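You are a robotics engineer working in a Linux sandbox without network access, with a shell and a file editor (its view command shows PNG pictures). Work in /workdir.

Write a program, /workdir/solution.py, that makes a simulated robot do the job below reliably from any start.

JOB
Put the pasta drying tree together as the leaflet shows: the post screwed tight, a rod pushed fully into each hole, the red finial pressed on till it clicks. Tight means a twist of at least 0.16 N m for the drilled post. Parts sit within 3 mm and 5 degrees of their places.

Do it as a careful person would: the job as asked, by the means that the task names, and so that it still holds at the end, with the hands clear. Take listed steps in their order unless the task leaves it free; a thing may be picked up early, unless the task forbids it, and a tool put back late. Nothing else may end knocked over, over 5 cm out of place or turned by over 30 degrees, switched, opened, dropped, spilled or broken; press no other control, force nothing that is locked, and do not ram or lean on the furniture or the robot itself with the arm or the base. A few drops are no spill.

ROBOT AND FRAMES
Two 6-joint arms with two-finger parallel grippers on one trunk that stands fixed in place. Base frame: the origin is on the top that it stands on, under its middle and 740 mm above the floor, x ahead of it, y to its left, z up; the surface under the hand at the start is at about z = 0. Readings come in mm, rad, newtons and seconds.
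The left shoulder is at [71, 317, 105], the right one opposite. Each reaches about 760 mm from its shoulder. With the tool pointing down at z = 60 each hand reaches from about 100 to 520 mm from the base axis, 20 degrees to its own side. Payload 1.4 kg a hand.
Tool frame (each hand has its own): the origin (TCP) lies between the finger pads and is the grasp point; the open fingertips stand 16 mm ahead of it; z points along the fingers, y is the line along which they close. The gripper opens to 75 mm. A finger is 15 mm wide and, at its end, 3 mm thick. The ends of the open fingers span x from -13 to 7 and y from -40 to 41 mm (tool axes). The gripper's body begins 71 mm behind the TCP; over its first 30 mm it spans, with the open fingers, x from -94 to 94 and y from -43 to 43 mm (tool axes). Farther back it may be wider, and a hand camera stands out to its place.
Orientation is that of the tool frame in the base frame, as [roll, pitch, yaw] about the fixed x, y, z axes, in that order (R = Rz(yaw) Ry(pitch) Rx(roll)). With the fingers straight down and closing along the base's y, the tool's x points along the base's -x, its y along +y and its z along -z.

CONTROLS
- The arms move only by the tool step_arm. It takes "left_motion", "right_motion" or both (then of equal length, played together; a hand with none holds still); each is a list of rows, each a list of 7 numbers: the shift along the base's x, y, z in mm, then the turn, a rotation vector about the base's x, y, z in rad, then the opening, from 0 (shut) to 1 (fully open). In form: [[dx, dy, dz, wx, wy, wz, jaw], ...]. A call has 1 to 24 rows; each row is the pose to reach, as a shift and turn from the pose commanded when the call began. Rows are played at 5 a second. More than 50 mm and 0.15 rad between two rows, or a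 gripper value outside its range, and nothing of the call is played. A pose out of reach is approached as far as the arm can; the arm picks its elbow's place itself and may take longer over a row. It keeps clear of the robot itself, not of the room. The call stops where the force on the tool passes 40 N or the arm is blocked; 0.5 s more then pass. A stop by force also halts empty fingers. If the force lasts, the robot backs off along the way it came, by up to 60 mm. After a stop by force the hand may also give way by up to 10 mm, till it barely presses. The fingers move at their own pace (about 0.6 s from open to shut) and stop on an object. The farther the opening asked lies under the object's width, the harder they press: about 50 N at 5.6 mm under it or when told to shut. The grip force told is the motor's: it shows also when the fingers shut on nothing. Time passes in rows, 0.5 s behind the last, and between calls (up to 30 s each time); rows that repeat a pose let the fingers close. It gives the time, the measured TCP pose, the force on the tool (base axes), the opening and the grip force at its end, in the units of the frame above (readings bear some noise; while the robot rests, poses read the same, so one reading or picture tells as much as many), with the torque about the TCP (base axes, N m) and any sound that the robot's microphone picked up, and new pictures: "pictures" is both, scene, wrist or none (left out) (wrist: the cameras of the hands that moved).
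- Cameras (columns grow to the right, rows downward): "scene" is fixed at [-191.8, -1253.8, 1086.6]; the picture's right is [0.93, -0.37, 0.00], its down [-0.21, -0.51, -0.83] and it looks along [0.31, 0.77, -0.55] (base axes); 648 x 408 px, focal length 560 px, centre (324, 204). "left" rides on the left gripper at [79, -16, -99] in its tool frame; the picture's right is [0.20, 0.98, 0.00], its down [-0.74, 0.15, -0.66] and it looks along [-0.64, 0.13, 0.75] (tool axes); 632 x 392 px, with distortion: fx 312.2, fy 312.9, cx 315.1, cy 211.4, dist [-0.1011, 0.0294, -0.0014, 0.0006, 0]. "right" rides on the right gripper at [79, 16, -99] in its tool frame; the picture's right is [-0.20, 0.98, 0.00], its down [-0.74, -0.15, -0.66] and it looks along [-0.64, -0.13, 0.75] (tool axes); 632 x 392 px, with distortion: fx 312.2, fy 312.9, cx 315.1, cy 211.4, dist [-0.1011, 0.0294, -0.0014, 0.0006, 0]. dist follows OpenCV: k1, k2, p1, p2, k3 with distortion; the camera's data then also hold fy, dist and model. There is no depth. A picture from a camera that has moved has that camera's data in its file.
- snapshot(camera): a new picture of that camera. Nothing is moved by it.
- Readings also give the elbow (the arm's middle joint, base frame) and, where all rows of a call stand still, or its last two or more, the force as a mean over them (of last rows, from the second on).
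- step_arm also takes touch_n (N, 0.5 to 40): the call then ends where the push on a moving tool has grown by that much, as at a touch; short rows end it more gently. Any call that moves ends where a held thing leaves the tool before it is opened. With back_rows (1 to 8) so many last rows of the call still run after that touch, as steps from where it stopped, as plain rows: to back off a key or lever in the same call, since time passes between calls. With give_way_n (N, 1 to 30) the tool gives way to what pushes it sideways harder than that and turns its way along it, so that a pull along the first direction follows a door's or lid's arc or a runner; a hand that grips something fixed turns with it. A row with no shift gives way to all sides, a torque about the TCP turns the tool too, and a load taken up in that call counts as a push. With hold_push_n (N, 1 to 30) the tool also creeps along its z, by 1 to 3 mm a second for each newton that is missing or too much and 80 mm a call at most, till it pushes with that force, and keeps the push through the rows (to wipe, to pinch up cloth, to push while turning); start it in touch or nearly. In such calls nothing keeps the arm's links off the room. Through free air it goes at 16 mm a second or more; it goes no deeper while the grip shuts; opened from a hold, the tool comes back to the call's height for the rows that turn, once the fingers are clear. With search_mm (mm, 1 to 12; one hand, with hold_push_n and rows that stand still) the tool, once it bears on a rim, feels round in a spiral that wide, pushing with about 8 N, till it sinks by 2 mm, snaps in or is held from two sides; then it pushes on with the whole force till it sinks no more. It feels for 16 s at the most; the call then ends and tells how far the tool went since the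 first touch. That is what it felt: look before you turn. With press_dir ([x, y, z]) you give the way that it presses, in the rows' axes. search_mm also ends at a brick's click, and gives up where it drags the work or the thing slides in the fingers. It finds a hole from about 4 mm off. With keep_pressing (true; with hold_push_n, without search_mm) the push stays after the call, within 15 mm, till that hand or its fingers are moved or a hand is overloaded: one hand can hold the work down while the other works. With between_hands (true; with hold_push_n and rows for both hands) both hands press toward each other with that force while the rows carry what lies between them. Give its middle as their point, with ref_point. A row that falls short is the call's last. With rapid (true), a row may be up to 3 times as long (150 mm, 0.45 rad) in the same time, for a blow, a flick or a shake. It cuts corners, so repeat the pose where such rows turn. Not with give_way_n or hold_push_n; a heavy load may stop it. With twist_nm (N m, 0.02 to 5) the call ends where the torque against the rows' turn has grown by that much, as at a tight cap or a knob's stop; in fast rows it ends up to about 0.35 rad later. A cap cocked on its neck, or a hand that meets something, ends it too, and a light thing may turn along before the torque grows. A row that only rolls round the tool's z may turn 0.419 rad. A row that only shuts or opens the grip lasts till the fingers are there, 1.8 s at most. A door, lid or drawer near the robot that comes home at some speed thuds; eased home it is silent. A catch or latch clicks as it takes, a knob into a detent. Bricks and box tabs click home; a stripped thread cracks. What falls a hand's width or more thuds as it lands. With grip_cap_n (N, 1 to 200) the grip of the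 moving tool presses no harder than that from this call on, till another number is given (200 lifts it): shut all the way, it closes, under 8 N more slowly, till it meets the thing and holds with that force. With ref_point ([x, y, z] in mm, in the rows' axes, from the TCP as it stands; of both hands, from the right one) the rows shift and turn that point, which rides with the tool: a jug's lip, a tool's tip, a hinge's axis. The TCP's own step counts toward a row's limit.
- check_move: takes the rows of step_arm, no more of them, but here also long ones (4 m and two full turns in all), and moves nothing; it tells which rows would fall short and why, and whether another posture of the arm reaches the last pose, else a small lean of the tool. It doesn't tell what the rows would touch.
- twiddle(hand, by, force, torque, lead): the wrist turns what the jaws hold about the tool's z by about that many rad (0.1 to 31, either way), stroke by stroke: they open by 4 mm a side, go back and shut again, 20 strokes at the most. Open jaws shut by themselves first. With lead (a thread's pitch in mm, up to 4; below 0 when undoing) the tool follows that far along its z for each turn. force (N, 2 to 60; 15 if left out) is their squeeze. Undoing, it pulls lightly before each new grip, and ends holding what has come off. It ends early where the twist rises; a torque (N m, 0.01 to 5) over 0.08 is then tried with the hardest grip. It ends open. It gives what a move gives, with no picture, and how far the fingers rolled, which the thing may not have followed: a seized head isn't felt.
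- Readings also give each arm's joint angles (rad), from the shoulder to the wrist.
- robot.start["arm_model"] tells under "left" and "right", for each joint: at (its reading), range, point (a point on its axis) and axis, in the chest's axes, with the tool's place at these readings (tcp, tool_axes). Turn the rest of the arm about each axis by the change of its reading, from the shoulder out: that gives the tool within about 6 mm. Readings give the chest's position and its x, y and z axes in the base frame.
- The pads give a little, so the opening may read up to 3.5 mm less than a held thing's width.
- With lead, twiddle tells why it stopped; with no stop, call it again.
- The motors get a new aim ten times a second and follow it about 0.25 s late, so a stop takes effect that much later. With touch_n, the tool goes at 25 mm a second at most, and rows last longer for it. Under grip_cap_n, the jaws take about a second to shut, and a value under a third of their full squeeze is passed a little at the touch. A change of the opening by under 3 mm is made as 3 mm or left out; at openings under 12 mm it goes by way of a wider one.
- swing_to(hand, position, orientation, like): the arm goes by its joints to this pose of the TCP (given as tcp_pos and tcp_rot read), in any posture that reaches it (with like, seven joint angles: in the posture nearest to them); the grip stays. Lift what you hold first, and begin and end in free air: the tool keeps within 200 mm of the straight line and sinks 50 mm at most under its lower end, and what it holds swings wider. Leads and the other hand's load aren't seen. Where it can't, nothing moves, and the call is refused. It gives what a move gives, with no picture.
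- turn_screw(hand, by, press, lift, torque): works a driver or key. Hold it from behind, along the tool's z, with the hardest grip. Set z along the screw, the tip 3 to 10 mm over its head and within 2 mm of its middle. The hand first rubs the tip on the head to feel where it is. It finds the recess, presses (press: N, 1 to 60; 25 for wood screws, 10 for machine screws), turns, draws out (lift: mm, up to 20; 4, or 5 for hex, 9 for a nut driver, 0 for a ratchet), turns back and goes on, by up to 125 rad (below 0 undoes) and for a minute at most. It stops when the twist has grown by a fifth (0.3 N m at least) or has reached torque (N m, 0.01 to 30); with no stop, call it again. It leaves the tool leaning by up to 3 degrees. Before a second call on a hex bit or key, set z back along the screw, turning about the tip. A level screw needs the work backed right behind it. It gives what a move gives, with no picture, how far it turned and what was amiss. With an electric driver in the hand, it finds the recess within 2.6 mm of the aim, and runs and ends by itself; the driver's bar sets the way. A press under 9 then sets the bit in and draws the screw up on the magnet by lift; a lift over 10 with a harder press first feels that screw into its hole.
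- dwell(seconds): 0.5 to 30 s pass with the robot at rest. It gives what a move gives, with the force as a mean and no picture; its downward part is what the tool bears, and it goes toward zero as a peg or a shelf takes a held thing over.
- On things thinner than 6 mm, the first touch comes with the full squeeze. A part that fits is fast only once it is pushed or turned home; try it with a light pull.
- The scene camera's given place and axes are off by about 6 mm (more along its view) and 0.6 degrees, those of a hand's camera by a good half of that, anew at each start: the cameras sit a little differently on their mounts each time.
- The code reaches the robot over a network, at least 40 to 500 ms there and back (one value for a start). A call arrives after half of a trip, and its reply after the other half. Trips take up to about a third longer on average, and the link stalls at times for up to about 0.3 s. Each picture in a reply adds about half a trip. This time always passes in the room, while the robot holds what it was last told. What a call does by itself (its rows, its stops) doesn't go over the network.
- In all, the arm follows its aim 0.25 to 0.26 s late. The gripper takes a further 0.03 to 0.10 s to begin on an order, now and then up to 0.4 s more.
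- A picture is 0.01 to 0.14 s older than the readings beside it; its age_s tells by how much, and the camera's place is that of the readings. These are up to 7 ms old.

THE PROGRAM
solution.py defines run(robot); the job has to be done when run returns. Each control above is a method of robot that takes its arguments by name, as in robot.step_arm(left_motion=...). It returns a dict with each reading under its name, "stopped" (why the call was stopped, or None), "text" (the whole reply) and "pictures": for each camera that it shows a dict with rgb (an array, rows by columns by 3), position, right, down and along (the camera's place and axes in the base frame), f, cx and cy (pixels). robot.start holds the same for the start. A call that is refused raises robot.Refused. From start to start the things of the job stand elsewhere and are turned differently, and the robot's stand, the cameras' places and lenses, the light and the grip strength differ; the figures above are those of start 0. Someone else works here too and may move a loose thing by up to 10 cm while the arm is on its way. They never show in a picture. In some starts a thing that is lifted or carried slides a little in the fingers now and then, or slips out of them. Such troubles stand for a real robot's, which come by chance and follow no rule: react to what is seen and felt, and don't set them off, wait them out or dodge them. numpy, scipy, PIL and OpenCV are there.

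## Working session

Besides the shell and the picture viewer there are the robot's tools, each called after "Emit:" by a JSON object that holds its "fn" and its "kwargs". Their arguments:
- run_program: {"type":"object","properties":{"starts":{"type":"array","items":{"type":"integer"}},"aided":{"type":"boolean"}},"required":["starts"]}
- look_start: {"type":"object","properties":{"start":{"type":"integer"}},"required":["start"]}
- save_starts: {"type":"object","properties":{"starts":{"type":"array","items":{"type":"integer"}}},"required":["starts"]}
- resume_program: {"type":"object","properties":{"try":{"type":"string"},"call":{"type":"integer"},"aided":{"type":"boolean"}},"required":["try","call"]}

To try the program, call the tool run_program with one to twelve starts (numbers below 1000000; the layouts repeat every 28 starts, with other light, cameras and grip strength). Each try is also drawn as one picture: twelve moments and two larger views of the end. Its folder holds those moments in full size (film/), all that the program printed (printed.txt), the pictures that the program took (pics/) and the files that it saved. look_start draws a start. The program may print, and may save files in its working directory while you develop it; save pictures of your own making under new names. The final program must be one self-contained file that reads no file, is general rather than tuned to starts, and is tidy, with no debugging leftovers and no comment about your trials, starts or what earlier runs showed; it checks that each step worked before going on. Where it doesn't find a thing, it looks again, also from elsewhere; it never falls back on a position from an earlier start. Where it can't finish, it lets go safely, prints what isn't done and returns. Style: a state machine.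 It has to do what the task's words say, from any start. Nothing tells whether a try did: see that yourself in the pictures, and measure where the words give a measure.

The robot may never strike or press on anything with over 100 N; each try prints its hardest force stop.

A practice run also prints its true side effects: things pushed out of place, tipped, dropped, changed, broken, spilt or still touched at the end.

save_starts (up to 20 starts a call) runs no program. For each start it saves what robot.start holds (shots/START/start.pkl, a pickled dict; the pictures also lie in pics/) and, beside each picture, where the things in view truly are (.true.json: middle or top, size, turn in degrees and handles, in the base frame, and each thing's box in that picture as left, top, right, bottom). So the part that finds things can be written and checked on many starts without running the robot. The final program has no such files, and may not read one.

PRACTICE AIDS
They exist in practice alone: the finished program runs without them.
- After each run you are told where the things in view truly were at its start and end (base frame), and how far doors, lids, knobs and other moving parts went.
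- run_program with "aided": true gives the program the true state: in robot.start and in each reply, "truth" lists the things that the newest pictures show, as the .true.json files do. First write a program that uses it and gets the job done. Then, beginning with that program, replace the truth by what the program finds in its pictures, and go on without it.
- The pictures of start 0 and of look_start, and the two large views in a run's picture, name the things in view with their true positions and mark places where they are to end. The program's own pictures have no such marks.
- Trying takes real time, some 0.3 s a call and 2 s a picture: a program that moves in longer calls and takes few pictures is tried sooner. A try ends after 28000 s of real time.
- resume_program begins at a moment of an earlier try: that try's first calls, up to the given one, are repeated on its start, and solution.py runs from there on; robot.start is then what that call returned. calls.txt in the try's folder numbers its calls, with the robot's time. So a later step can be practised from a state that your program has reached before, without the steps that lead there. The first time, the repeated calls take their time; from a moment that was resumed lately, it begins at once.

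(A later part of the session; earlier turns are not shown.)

```bash
cd /workdir; cat src/a_geom.py src/b_model.py
```

```text
import cv2
import numpy as np
from scipy import ndimage
from scipy.optimize import least_squares
from scipy.spatial.transform import Rotation

# ---------------------------------------------------------------- geometry

EX, EY, EZ = np.eye(3)
DEG = np.pi / 180
norm = np.linalg.norm


def unit(v):
    v = np.asarray(v, float)
    return v / np.maximum(norm(v, axis=-1, keepdims=True), 1e-12)


def rot(v):
    return Rotation.from_rotvec(v).as_matrix()


def rotvec(R):
    return Rotation.from_matrix(R).as_rotvec()


def wrap(a):
    return (a + np.pi) % (2 * np.pi) - np.pi


def heading(v):
    return np.arctan2(v[1], v[0])


def level(a):
    return np.array([np.cos(a), np.sin(a), 0.0])


def angle(a, b):
    return np.arctan2(norm(np.cross(a, b)), np.dot(a, b))


def turn_onto(a, b):
    """The least rotation that takes direction a to direction b."""
    return rot(unit(np.cross(a, b)) * angle(a, b))


def pose(R=None, p=None):
    T = np.eye(4)
    if R is not None:
        T[:3, :3] = R
    if p is not None:
        T[:3, 3] = p
    return T


def inv(T):
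    return pose(T[:3, :3].T, -T[:3, :3].T @ T[:3, 3])


def apply(T, p):
    return np.asarray(p, float) @ T[:3, :3].T + T[:3, 3]


def shifted(T, d):
    return pose(p=d) @ T


def turned(T, R, about):
    return pose(R, about - R @ about) @ T


def frame_along(z):
    """Some right-handed axes whose third one is z."""
    z = unit(z)
    x = unit(np.cross(EY if abs(z[1]) < 0.8 else EX, z))
    return np.column_stack([x, np.cross(z, x), z])


def tool_axes(yaw, pitch, roll=0.0):
    """Tool pointing down, tipped forward by pitch towards the heading yaw."""
    return rot(EZ * yaw) @ rot(-EY * pitch) @ np.diag([-1.0, 1, -1]) @ rot(EZ * roll)


# -------------------------------------------------------------- kinematics

HANDS = ("left", "right")
OTHER = {"left": "right", "right": "left"}
SIDE = {"left": 1.0, "right": -1.0}
ARM_BASE = {h: np.array([60.0, 300.0 * SIDE[h], 105.0]) for h in HANDS}
JOINT_AXIS = (2, 1, 1, 1, 2, 0)
LINKS = np.array([[20, 0, 0], [0, 0, 264], [245, 0, 60], [74, 0, 0], [0, 0, 0], [166.3, 0, -44]])
TOOL_ZERO = np.array([[0.0, 0, 1], [0, 1, 0], [-1, 0, 0]])
Q_LOW = np.array([-2.55, -1.535, -1.535, -1.535, -1.535, -2.059])
Q_HIGH = np.array([2.55, 2.059, 1.483, 1.535, 1.535, 2.059])


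def chain(hand, q):
    """Joint origins (n, 7, 3) and link axes (n, 7, 3, 3); the last ones are the tool's."""
    q = np.atleast_2d(q)
    n = len(q)
    points, frames = np.empty((n, 7, 3)), np.empty((n, 7, 3, 3))
    points[:, 0] = ARM_BASE[hand]
    R = np.eye(3)
    cos, sin = np.cos(q), np.sin(q)
    for j, k in enumerate(JOINT_AXIS):
        a, b = (k + 1) % 3, (k + 2) % 3
        step = np.zeros((n, 3, 3))
        step[:, k, k] = 1
        step[:, a, a] = step[:, b, b] = cos[:, j]
        step[:, b, a], step[:, a, b] = sin[:, j], -sin[:, j]
        R = R @ step
        frames[:, j] = R
        points[:, j + 1] = points[:, j] + R @ LINKS[j]
    frames[:, 6] = R @ TOOL_ZERO
    return points, frames


def fk(hand, q):
    points, frames = chain(hand, q)
    return pose(frames[0, 6], points[0, 6])


def ik(hand, T):
    """Joint angles for a tool pose, whatever the joint limits; None if it is too far."""
    w = apply(T, [-44, 0, -166.3]) - ARM_BASE[hand]
    q1 = heading(w)
    c, s = np.cos(q1), np.sin(q1)
    M = np.array([[c, s, 0], [-s, c, 0], [0, 0, 1]]) @ T[:3, :3] @ TOOL_ZERO.T
    pitch = np.arctan2(-M[2, 0], M[0, 0])
    q5 = np.arcsin(np.clip(M[1, 0], -1, 1))
    q6 = np.arctan2(-M[1, 2], M[1, 1])
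    x = np.hypot(w[0], w[1]) - 20 - 74 * np.cos(pitch)
    z = w[2] + 74 * np.sin(pitch)
    upper, fore = 264.0, np.hypot(245, 60)
    bend = (x * x + z * z - upper ** 2 - fore ** 2) / (2 * upper * fore)
    if abs(bend) > 0.985:
        return None
    bend = np.arccos(bend)
    q2 = np.arctan2(x, z) - np.arctan2(fore * np.sin(bend), upper + fore * np.cos(bend))
    q3 = bend - np.arctan2(245, 60)
    return np.array([q1, q2, q3, wrap(pitch - q2 - q3), q5, q6])


def slack(q):
    """How far the nearest joint is from its end."""
    return -1.0 if q is None else float(min((q - Q_LOW).min(), (Q_HIGH - q).min()))


def joints_read(hand, reply):
    a, s = reply[hand + "_joint angles"], SIDE[hand]
    return np.array([-s * a[0], a[1], a[3] - np.pi / 2, a[4], s * (a[5] - np.pi / 2), -s * a[6]])


def jacobian(hand, q):
    points, frames = chain(hand, q)
    axes = np.array([frames[0, j, :, k] for j, k in enumerate(JOINT_AXIS)])
    return np.vstack([np.cross(axes, points[0, 6] - points[0, :6]).T, axes.T])


def pose_read(hand, reply):
    return pose(Rotation.from_euler("xyz", reply[hand + "_tcp_rot"]).as_matrix(), reply[hand + "_tcp_pos"])


# ------------------------------------------------- where an arm truly stands

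OPEN = 75.0
MOUNT = {"left": pose(rot([-0.5998, -0.4877, 1.3038]), [78.8, -16.4, -98.4]),
         "right": pose(rot([-0.5153, -0.6322, 1.6899]), [79.1, 16.1, -99.5])}
STIFFNESS = np.array([80.0, 80, 80, 10, 10, 10])
STICTION = np.array([4.5, 7.5, 9, 7.5, 7.5, 7.5]) / 1000
FLEX = np.array([0.7, 0.7, 0.8, 5.7, 9.8, 9.8]) / 1000
BACKLASH = np.array([3.0, 0, 0, 0.9, 1.8, 0.8]) / 1000
FINGERTIP = np.array([5.5, 39.2, 16.0])


def joint_torques(hand, q, force, point):
    """Joint torques in N m of a force that acts at a point given in tool axes."""
    arm = fk(hand, q)[:3, :3] @ np.asarray(point, float)
    return jacobian(hand, q).T @ np.r_[force, np.cross(arm, force)] / 1000


def own_weight(hand, q):
    P, F = (a[0] for a in chain(hand, q))
    masses = [((P[1] + P[2]) / 2, 1.2), ((P[2] + P[3]) / 2, 0.85), (0.3 * P[3] + 0.7 * P[4], 0.46),
              (P[4] + 35 * F[4][:, 0], 0.35), (P[4] + 80 * F[5][:, 0], 0.5)]
    places, weights = np.array([p for p, _ in masses]), np.array([m for _, m in masses]) * 9.81e-3
    torque = np.zeros(6)
    for j in range(1, 6):
        x, y, _ = weights[j - 1:] @ (places[j - 1:] - P[j])
        torque[j] = F[j][:, JOINT_AXIS[j]] @ [-y, x, 0]
    return torque


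class ArmModel:
    """Maps the motors' readings to the true joint angles and the true camera pose."""

    def __init__(self, hand):
        self.hand = hand
        self.offset = np.zeros(6)
        self.mount = MOUNT[hand].copy()

    def error(self, q, way, load=0.0):
        """True less read angles; way is each joint's last direction, load the outer torque on it."""
        torque = own_weight(self.hand, q) + load
        leaning = np.tanh(torque / [0.5, 0.3, 0.3, 0.05, 0.05, 0.05])
        return self.offset + FLEX * torque + BACKLASH * (leaning - way * (1 - abs(leaning))) - 0.0004 * way


# ------------------------------------------------------------------ pictures

FINGER_HULL = np.array([[6, 0, 17], [6, 3, 17], [-8, 0, 17], [-8, 3, 17], [-68, 0, -62], [-60, 22, -62],
                        [-26, 0, -72], [-26, 28, -72], [-15, 31, -56], [-14, 0, -52]], float)
RAIL_HULL = np.array([[x, y, z] for x in (-68, -22) for y in (-72, 72) for z in (-57, -100)], float)


def finger_hulls(width):
    return [(FINGER_HULL + [0, width / 2, 0]) * [1, s, 1] for s in (-1, 1)] + [RAIL_HULL]


class View:
    """A picture together with the pose of its camera."""

    def __init__(self, picture, camera):
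        self.rgb = np.ascontiguousarray(picture["rgb"])
        self.colour = self.rgb.astype(np.float32)
        self.dist = np.array(picture.get("dist", np.zeros(5)), float)
        scale = 1.003 if "dist" in picture else 1.0
        self.f = np.array([picture["f"], picture.get("fy", picture["f"])]) * scale
        self.centre = np.array([picture["cx"], picture["cy"]]) - 0.5
        self.clear = np.ones(self.rgb.shape[:2], np.uint8)
        self.screens, self.doubt = np.zeros((0, 4)), 0.5
        self.place(camera)

    def place(self, camera):
        self.camera, self.eye = camera, camera[:3, 3]

    def project(self, points):
        """Pixels of points; those out of the field of view land far outside the picture."""
        p = (np.asarray(points, float) - self.eye) @ self.camera[:3, :3]
        z = np.maximum(p[..., 2], 1.0)
        x, y = p[..., 0] / z, p[..., 1] / z
        r2 = np.minimum(x * x + y * y, 2.5)
        k1, k2, p1, p2 = self.dist[:4]
        radial, near = 1 + k1 * r2 + k2 * r2 * r2, r2 < 2.5
        u = x * radial + near * (2 * p1 * x * y + p2 * (r2 + 2 * x * x))
        v = y * radial + near * (p1 * (r2 + 2 * y * y) + 2 * p2 * x * y)
        return np.clip(np.stack([u, v], -1) * self.f + self.centre, -8000, 8000)

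    def flat(self, uv):
        K = np.array([[self.f[0], 0, self.centre[0]], [0, self.f[1], self.centre[1]], [0, 0, 1]])
        uv = np.asarray(uv, float)
        return cv2.undistortPoints(uv.reshape(-1, 1, 2), K, self.dist).reshape(uv.shape)

    def rays(self, uv):
        xy = self.flat(uv)
        return unit(np.concatenate([xy, np.ones_like(xy[..., :1])], -1) @ self.camera[:3, :3].T)

    def on_plane(self, uv, z):
        d = self.rays(uv)
        return self.eye + d * (z - self.eye[2]) / np.minimum(d[..., 2:], -1e-3)

    def sample(self, uv, image=None):
        image = self.colour if image is None else image
        flat = np.asarray(uv, np.float32).reshape(-1, 2)
        grid = np.zeros((-(-len(flat) // 1000) * 1000 + 1000, 2), np.float32)
        grid[:len(flat)] = flat
        out = cv2.remap(image, grid.reshape(-1, 1000, 2), None, cv2.INTER_LINEAR)
        return out.reshape(len(grid), -1)[:len(flat)].reshape(uv.shape[:-1] + image.shape[2:])

    def sees(self, uv):
        h, w = self.clear.shape
        u, v = np.round(uv[..., 0]).astype(int), np.round(uv[..., 1]).astype(int)
        inside = (u > 0) & (u < w - 1) & (v > 0) & (v < h - 1)
        return inside & (self.clear[v * inside, u * inside] > 0)

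    def blocked(self, points):
        """Which points lie behind one of the spheres known to stand in the way."""
        sight, centres = points - self.eye, self.screens[:, :3] - self.eye
        along = unit(sight) @ centres.T
        return (((centres ** 2).sum(1) - along ** 2 < self.screens[:, 3] ** 2) & (along > 0) &
                (along < norm(sight, axis=-1, keepdims=True))).any(-1)

    def hide(self, points, margin=3):
        """Leaves out the part of the picture that a convex body covers."""
        hull = cv2.convexHull(self.project(points).astype(np.int32))
        cv2.fillConvexPoly(self.clear, hull, 0)
        cv2.polylines(self.clear, [hull], True, 0, 2 * margin)


def picture_pose(picture):
    axes = np.column_stack([picture[k] for k in ("right", "down", "along")])
    return pose(Rotation.from_matrix(axes).as_matrix(), picture["position"])


def motor_angles(hand, reply):
    """The motors' angles, averaged over the two readings that tell them."""
    q, other = joints_read(hand, reply), ik(hand, pose_read(hand, reply))
    return q if other is None or abs(other - q).max() > 0.01 else (q + other) / 2


# ---------------------------------------------------------- self-calibration

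def feature_tracks(views):
    """Spots of the room seen in several views: arrays of view index, spot index and flat pixel."""
    sift = cv2.SIFT_create(900, contrastThreshold=0.015)
    spots, marks = [], []
    for view in views:
        keys, mark = sift.detectAndCompute(cv2.cvtColor(view.rgb, cv2.COLOR_RGB2GRAY), view.clear)
        if mark is None:
            keys, mark = [cv2.KeyPoint(0, 0, 1)], np.ones((1, 128), np.float32)
        spots.append(view.flat(np.array([k.pt for k in keys]) - 0.25))
        marks.append(np.sqrt(mark / mark.sum(1, keepdims=True)))
    groups = {}
    for a, A in enumerate(views):
        for b, B in enumerate(views[:a]):
            if A.camera[:3, 2] @ B.camera[:3, 2] < 0.3:
                continue
            alike = marks[a] @ marks[b].T
            i, j = np.arange(len(alike)), alike.argmax(1)
            best, mutual = alike[i, j], alike.argmax(0)[j] == i
            alike[i, j] = 0
            ra = unit(np.c_[spots[a][i], np.ones(len(i))] @ A.camera[:3, :3].T)
            rb = unit(np.c_[spots[b][j], np.ones(len(i))] @ B.camera[:3, :3].T)
            keep = mutual & (1 - best < 0.6 * (1 - alike.max(1))) & (abs(np.cross(ra, rb) @ unit(A.eye - B.eye)) < 0.2)
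            i, j = i[keep], j[keep]
            if len(i) < 13:
                continue
            inliers = cv2.findEssentialMat(spots[a][i], spots[b][j], np.eye(3), cv2.RANSAC, 0.99, 0.004, 200)[1]
            if inliers is None or inliers.sum() < 12:
                continue
            for x, y in zip(i[inliers[:, 0] > 0], j[inliers[:, 0] > 0]):
                merged = groups.get((a, x), frozenset([(a, x)])) | groups.get((b, y), frozenset([(b, y)]))
                groups.update(dict.fromkeys(merged, merged))
    tracks = sorted(sorted(t) for t in set(groups.values()) if len(t) == len({a for a, _ in t}))
    return (np.array([a for t in tracks for a, _ in t], int), np.array([k for k, t in enumerate(tracks) for _ in t], int),
            np.array([spots[a][i] for t in tracks for a, i in t]).reshape(-1, 2))


def fingertip_pixels(views, mount):
    """The two open fingertips, which stay sharp and dark in the mean of many pictures."""
    mean = cv2.resize(np.mean([v.colour.mean(2) for v in views], 0), None, fx=4, fy=4, interpolation=cv2.INTER_CUBIC)
    view, tips = views[0], []
    tool = view.camera @ inv(mount)
    for side in (-1, 1):
        tip, root = view.project(apply(tool, np.array([FINGERTIP, FINGERTIP + [-14, 2, -18]]) * [1, side, 1])) * 4 + 1.5
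        way = unit(tip - root)
        corner = (tip - 160).astype(int)
        patch = mean[corner[1]:corner[1] + 320, corner[0]:corner[0] + 320]
        parts, count = ndimage.label(patch < (np.percentile(patch, 2) + np.percentile(patch, 60)) / 2)
        if not count:
            return None
        v, u = np.nonzero(parts == 1 + np.bincount(parts.ravel())[1:].argmax())
        dark = np.c_[u, v] + corner
        ahead = dark @ way
        end = dark[ahead > ahead.max() - 10]
        tips.append((end.mean(0) + way * (ahead.max() - (end @ way).mean()) - 1.5) / 4)
    return np.array(tips)


def skew(v):
    z = np.zeros(len(v))
    return np.stack([z, -v[:, 2], v[:, 1], v[:, 2], z, -v[:, 0], -v[:, 1], v[:, 0], z], 1).reshape(-1, 3, 3)


def rough_points(cameras, seen, spot, flat):
    rays = unit(np.einsum("nij,nj->ni", cameras[seen, :3, :3], np.c_[flat, np.ones(len(flat))]))
    eyes, first = cameras[seen, :3, 3], np.unique(spot, return_index=True)[1]
    options = eyes[first] + np.geomspace(120, 5000, 60)[:, None, None] * rays[first]
    miss = [np.bincount(spot, norm(unit(p[spot] - eyes) - rays, axis=1)) for p in options]
    return options[np.argmin(miss, 0), np.arange(len(first))]


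def calibrate(models, shots):
    """Bundle adjustment of joint offsets and camera mounts over shots of (hand, angles, way, view).

    Returns the number of well-fitting sightings for each hand."""
    views, n = [s[3] for s in shots], len(shots)
    seen, spot, flat = feature_tracks(views)
    owner = np.array([HANDS.index(s[0]) for s in shots])
    if len(seen) < 100:
        return np.zeros(2)
    tips = {}
    for hand in HANDS:
        own = [s[3] for s in shots if s[0] == hand]
        pixels = fingertip_pixels(own, models[hand].mount)
        if pixels is not None:
            tips[hand] = own[0].flat(pixels)
    spread = np.r_[np.tile([0.03, 0.015, 0.015, 0.05, 0.03, 0.05, 3, 3, 6, 0.0035, 0.0035, 0.003], 2),
                   np.tile([0.45, 0.45, 0.45, 0.0012, 0.0012, 0.0015], n)]
    x, f, rows = np.zeros(len(spread)), 312.0, np.arange(len(seen))
    for step, tolerance in enumerate([30] * 3 + [10] * 3 + [4] * 3 + [2] * 4 + [0.7] * 8):
        cameras, spreading = np.zeros((n, 4, 4)), np.c_[np.zeros((6 * n, 24)), np.eye(6 * n)]
        for k, hand in enumerate(HANDS):
            models[hand].offset = x[12 * k:12 * k + 6].copy()
            models[hand].mount = MOUNT[hand] @ pose(rot(x[12 * k + 9:12 * k + 12]), x[12 * k + 6:12 * k + 9])
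        for i, (hand, q, way, _) in enumerate(shots):
            q = q + models[hand].error(q, way)
            tool, J, own = fk(hand, q), jacobian(hand, q), x[24 + 6 * i:30 + 6 * i]
            C = tool @ models[hand].mount
            J[:3] += np.cross(J[3:].T, C[:3, 3] - tool[:3, 3]).T
            spreading[6 * i:6 * i + 6, 12 * owner[i]:12 * owner[i] + 12] = np.c_[J, np.kron(np.eye(2), C[:3, :3])]
            cameras[i] = pose(rot(own[3:]) @ C[:3, :3], C[:3, 3] + own[:3])
        if step in (0, 3, 6, 9):
            points = rough_points(cameras, seen, spot, flat)
        R, sight = cameras[seen, :3, :3], points[spot] - cameras[seen, :3, 3]
        p = np.einsum("nji,nj->ni", R, sight)
        z = np.maximum(p[:, 2:], 30)
        miss = (p[:, :2] / z - flat) * f
        weight = (p[:, 2] > 30) / np.sqrt(1 + (miss ** 2).sum(1) / tolerance ** 2) / max(0.5, tolerance / 3)
        D = np.concatenate([np.eye(2) / z[:, None], (-p[:, :2] / z ** 2)[..., None]], 2) * f * weight[:, None, None]
        Jp = D @ R.transpose(0, 2, 1)
        Jc = np.concatenate([-Jp, Jp @ skew(sight)], 2)
        r = (miss * weight[:, None])[..., None]
        Hp = np.eye(3) * (30 / norm(points - [200, 0, 250], axis=1) ** 2)[:, None, None]
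        Hc, W = np.zeros((n, 6, n, 6)), np.zeros((len(points), n, 6, 3))
        gp, gc = np.zeros((len(points), 3, 1)), np.zeros((n, 6, 1))
        np.add.at(Hp, spot, Jp.transpose(0, 2, 1) @ Jp)
        np.add.at(gp, spot, Jp.transpose(0, 2, 1) @ r)
        np.add.at(gc, seen, Jc.transpose(0, 2, 1) @ r)
        np.add.at(Hc.transpose(0, 2, 1, 3), (seen, seen), Jc.transpose(0, 2, 1) @ Jc)
        W[spot[rows], seen[rows]] = Jc.transpose(0, 2, 1) @ Jp
        W, Hp = W.reshape(len(points), 6 * n, 3), np.linalg.inv(Hp)
        Y = W @ Hp
        H = Hc.reshape(6 * n, 6 * n) - np.tensordot(Y, W, ([0, 2], [0, 2]))
        g = gc.ravel() - (Y @ gp).sum(0)[:, 0]
        H, g = spreading.T @ H @ spreading + np.diag(spread ** -2.0), spreading.T @ g + x / spread ** 2
        for hand, seen_at in tips.items():
            part = slice(12 * HANDS.index(hand) + 6, 12 * HANDS.index(hand) + 12)
            for side, target in zip((-1, 1), seen_at):
                t = apply(inv(models[hand].mount), FINGERTIP * [1, side, 1])
                off = (t[:2] / t[2] - target) * f
                J = f / t[2] * np.c_[np.eye(2), -t[:2] / t[2]] @ np.c_[-np.eye(3), skew(t[None])[0]]
                trust = 1 / 0.5 ** 2 / (1 + off @ off / (3 * tolerance) ** 2)
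                H[part, part] += trust * J.T @ J
                g[part] += trust * J.T @ off
        dx = -np.linalg.solve(H, g)
        x += dx
        points = points - (Hp @ (gp + W.transpose(0, 2, 1) @ (spreading @ dx)[:, None]))[..., 0]
    globals()["DBG"] = (points, Hp, seen, spot, miss)
    for view, C in zip(views, cameras):
        view.place(C)
    return np.bincount(owner[seen[norm(miss, axis=1) < 1]], minlength=2)
```

```bash
cd /workdir; cat src/c_motion.py src/d_survey.py
```

```text
# -------------------------------------------------------- keeping arms clear

def body_spheres():
    """Spheres round an arm's links as rows of link, centre in the link's axes, radius."""
    rows = [(1, 0, 0, z, 48) for z in (60, 110, 160, 210, 264)]
    rows += [(2, x, 0, 60, 44) for x in (10, 60, 110, 160, 205, 245)]
    rows += [(3, 35, 0, 10, 44), (3, 74, 0, 62, 44), (3, 74, 0, 0, 42), (5, 40, 0, 0, 38)]
    rows += [(6, -44, y, -82, 29) for y in (-25, 0, 25)]
    rows += [(6, x, 0, z, 14) for x, z in ((0, -118), (22, -116), (44, -113), (62, -111))]
    return np.array(rows, float)


BODY = body_spheres()
FINGER = np.array([[-1, 2, 9, 8], [-7, 3, -4, 11], [-16, 5, -19, 14], [-18, 12, -40, 15], [-38, 8, -38, 15],
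                   [-27, 17, -58, 18], [-52, 15, -62, 19]], float)
CAMERA_BALL = np.array([85.0, 16, -106, 27])
FIRST_FINGER_BALL = len(BODY) + 1


def arm_spheres(hand, q, width, held=()):
    """Centres (n, m, 3) and radii (m) of the spheres round an arm and what it holds."""
    fingers = [(FINGER + [0, width / 2, 0, 0]) * [1, s, 1, 1] for s in (-1, 1)]
    extra = np.vstack([CAMERA_BALL * [1, -SIDE[hand], 1, 1], *fingers, np.reshape(held, (-1, 4))])
    balls = np.vstack([BODY, np.c_[np.full(len(extra), 6), extra]])
    link = balls[:, 0].astype(int)
    points, frames = chain(hand, q)
    return points[:, link] + np.einsum("nmij,mj->nmi", frames[:, link], balls[:, 1:4]), balls[:, 4]


def beads(a, b, radius):
    """Spheres along a cylinder."""
    count = int(norm(np.subtract(b, a)) / (1.5 * radius)) + 2
    return np.c_[np.linspace(a, b, count), np.full(count, radius)]


def capsule(a, b, radius):
    return np.r_[a, b, radius].astype(float)


def capsule_gaps(points, capsules):
    """Distance of each point from the nearest capsule."""
    gaps = np.full(points.shape[:-1], 1e4)
    for c in capsules:
        d, way = points - c[:3], c[3:6] - c[:3]
        t = np.clip(d @ way / max(way @ way, 1e-9), 0, 1)
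        gaps = np.minimum(gaps, norm(d - t[..., None] * way, axis=-1) - c[6])
    return gaps


FIXTURES = [capsule([-10, 0, 0], [-10, 0, 900], 35), capsule([-10, 0, 0], [-10, 0, 40], 65)] + \
           [capsule(ARM_BASE[h] * [1, 1, 0], ARM_BASE[h], 62) for h in HANDS]


# -------------------------------------------------------------------- motion

class Trouble(Exception):
    """A step did not work out."""


class Arm:
    def __init__(self, hand, reply):
        self.hand, self.model = hand, ArmModel(hand)
        self.command = pose_read(hand, reply)
        self.jaw = float(np.clip(reply[hand + "_grip_width"], 0, OPEN))
        self.weight, self.weight_at, self.held = 0.0, np.zeros(3), np.zeros((0, 4))
        self.read(reply, True)

    def load(self, q):
        return joint_torques(self.hand, q, -EZ * self.weight, self.weight_at)

    def read(self, reply, free):
        """Takes in a reply; in free air, a lag beyond the friction means the command lies elsewhere."""
        self.motors = motor_angles(self.hand, reply)
        self.width = reply[self.hand + "_grip_width"]
        self.force = np.array(reply.get(self.hand + "_mean force", reply[self.hand + "_force"]))
        load = self.load(self.motors)
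        rest = self.motors - load / STIFFNESS
        self.aim = ik(self.hand, self.command)
        if self.aim is None:
            self.aim, self.command = rest, fk(self.hand, rest)
        lag = self.aim - rest
        excess = lag - np.clip(lag, -1.25 * STICTION, 1.25 * STICTION)
        if free:
            self.aim = self.aim - excess
            self.command = fk(self.hand, self.aim)
        self.strain = np.zeros(6) if free else -excess * STIFFNESS
        self.way = np.clip(lag / STICTION, -1, 1)
        self.q = self.motors + self.model.error(self.motors, self.way, load + self.strain)
        self.pose = fk(self.hand, self.q)

    def aim_for(self, q, way):
        """The motor command that brings the joints to the true angles q when they arrive going this way."""
        load = self.load(q)
        return q - self.model.error(q, way, load) - load / STIFFNESS + STICTION * way


def paced(hand, aims, pace):
    """Resamples a path of motor commands into rows that keep within a row's limits."""
    fine = np.vstack([np.linspace(a, b, 8, endpoint=False) for a, b in zip(aims, aims[1:])] + [aims[-1:]])
    points, frames = chain(hand, fine)
    turns = Rotation.from_matrix(frames[1:, 6] @ frames[:-1, 6].transpose(0, 2, 1)).magnitude()
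    cost = np.max([norm(np.diff(points[:, 6], axis=0), axis=1) / 42, turns / 0.135,
                   abs(np.diff(fine, axis=0)).max(1) / 0.2], 0) / pace
    total = np.r_[0, np.cumsum(cost + 1e-9)]
    steps = np.ones(int(total[-1]) + 1) if total[-1] < 1 else np.r_[0.5, np.ones(int(total[-1])), 0.5]
    marks = np.cumsum(steps) / steps.sum() * total[-1]
    return np.column_stack([np.interp(marks, total, fine[:, j]) for j in range(6)])


class Rig:
    """Both arms and their cameras, in true poses."""

    def __init__(self, robot):
        self.robot = robot
        self.arms = {h: Arm(h, robot.start) for h in HANDS}
        self.touching = set()
        self.reply = robot.start

    def take(self, reply):
        self.reply = reply
        for hand, arm in self.arms.items():
            arm.read(reply, hand not in self.touching)

    def play(self, aims, jaws=None, rest=1, **options):
        """Plays rows of motor commands for one or both hands; returns why it stopped early, or None."""
        count = max(len(rows) for rows in aims.values()) + rest
        poses, openings = {}, {}
        for hand, rows in aims.items():
            poses[hand] = [fk(hand, rows[min(i, len(rows) - 1)]) for i in range(count)]
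            wanted = np.atleast_1d((jaws or {}).get(hand, self.arms[hand].jaw))
            openings[hand] = [float(wanted[min(i, len(wanted) - 1)]) for i in range(count)]
        for part in np.array_split(np.arange(count), -(-count // 24)):
            motions = {}
            for hand in aims:
                start = self.arms[hand].command
                motions[hand + "_motion"] = [
                    np.r_[poses[hand][i][:3, 3] - start[:3, 3], rotvec(poses[hand][i][:3, :3] @ start[:3, :3].T),
                          np.clip(openings[hand][i] / OPEN, 0, 1)].tolist() for i in part]
            reply = self.robot.step_arm(**motions, **options)
            for hand in aims:
                self.arms[hand].command, self.arms[hand].jaw = poses[hand][part[-1]], openings[hand][part[-1]]
            self.take(reply)
            if reply["stopped"] or "out of reach" in reply["text"]:
                return reply["stopped"] or "out of reach"
        return None

    def rows(self, hand, path, pace=1.0):
        """Rows of motor commands along a path of true joint angles."""
        arm = self.arms[hand]
        aims, way, last = [arm.aim], arm.way, arm.q
        for q in path:
            way = np.clip(way + (q - last) / 0.002, -1, 1)
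            aims.append(arm.aim_for(q, way))
            last = q
        return paced(hand, np.array(aims), pace)

    def follow(self, hand, path, pace=1.0, jaw=None, **options):
        return self.play({hand: self.rows(hand, path, pace)}, None if jaw is None else {hand: jaw}, **options)

    def settle(self, hand, T, point=(0, 0, 0), within=1.0, tries=4):
        """Corrects the pose until a point of the tool is where T would put it."""
        arm = self.arms[hand]
        for _ in range(tries):
            if norm(apply(arm.pose, point) - apply(T, point)) < within:
                break
            self.follow(hand, [ik(hand, T)], rest=0)

    def set_jaw(self, hand, width, **options):
        self.play({hand: [self.arms[hand].aim]}, {hand: width}, rest=2, **options)
        return self.arms[hand].width

    def look(self, hand, margin=3):
        arm = self.arms[hand]
        picture = self.robot.snapshot(camera=hand)["pictures"][hand]
        view = View(picture, arm.pose @ arm.model.mount)
        for hull in finger_hulls(arm.width):
            view.hide(apply(arm.pose, hull), margin)
        return view


# ------------------------------------------------------------ the first look

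HOME = np.array([0, -0.2, -0.2, 1.35, 0, 0])
SURVEY = {
    "left": np.array([
        [0.77, 0.0, -0.53, 1.34, -0.22, 1.58], [0.62, 0.12, -0.02, 1.33, 0.49, 1.77],
        [0.03, -0.61, 0.26, 1.29, 0.68, 1.72], [-0.66, -0.57, 0.61, 1.19, 0.91, 1.65],
        [-0.85, -0.18, 0.85, 0.11, 1.03, 1.81], [-0.51, 0.26, 0.09, 0.9, 1.11, 1.21],
        [-0.54, 0.61, -1.08, 0.81, 0.6, 1.76], [-0.46, -0.42, 0.3, 1.28, -0.04, 1.25],
        [-0.91, -0.58, 0.71, 0.9, -0.01, -1.24], [-0.67, -0.41, -0.01, 1.17, 0.19, -1.62],
        [1.39, -0.01, -0.07, 1.25, -0.81, -1.82], [0.81, -0.56, 0.44, 1.27, -1.11, -1.1],
        [0.35, -0.29, -0.1, 1.41, -0.6, -1.18], [-0.1, 0.41, -0.12, 1.07, -1.06, -1.08],
        [0.41, 0.82, -1.06, 1.36, -1.11, -0.44], [1.01, -0.29, 0.24, 1.37, -0.51, 0.48]]),
    "right": np.array([
        [-0.99, -0.11, -0.12, 1.22, 0.27, -1.56], [-0.65, -0.65, -0.16, 1.34, -0.02, -1.69],
        [0.05, -0.47, 0.17, 1.35, -0.72, -1.64], [0.5, -0.01, 0.48, 0.56, -1.14, -1.8],
        [0.96, -0.33, 0.4, 1.16, -0.82, -1.64], [1.06, -0.22, -0.12, 1.37, -0.5, -1.28],
        [0.36, 0.49, -0.78, 1.34, 0.13, -1.73], [0.86, -0.69, 0.13, 1.3, 0.32, 1.25],
        [0.39, -0.25, -0.12, 1.41, 0.12, 1.26], [0.52, -0.67, 0.25, 1.37, -0.3, 1.54],
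        [-0.41, 0.41, -0.56, 1.33, 1.07, 1.84], [0.29, -0.42, 0.94, 0.26, 1.08, 1.48],
        [-0.23, -0.6, 0.86, 0.61, 1.04, 1.53], [-0.52, -0.65, 0.83, 1.09, 1.09, 1.1],
        [-0.98, -0.46, 0.76, 1.11, 0.87, 0.36], [-0.95, 0.07, 0.04, 1.13, 0.97, 0.05]]),
}


def survey(rig):
    """Takes both hand cameras through varied postures over the table; returns the shots."""
    shots = []
    for stop in [dict.fromkeys(HANDS, HOME)] + [dict(zip(HANDS, qs)) for qs in zip(*SURVEY.values())] + \
            [dict.fromkeys(HANDS, HOME)]:
        rig.play({h: rig.rows(h, np.linspace(rig.arms[h].q, stop[h], 6)[1:]) for h in HANDS})
        shots += [(h, arm.motors, arm.way, rig.look(h, 12)) for h, arm in rig.arms.items()]
    return shots
```

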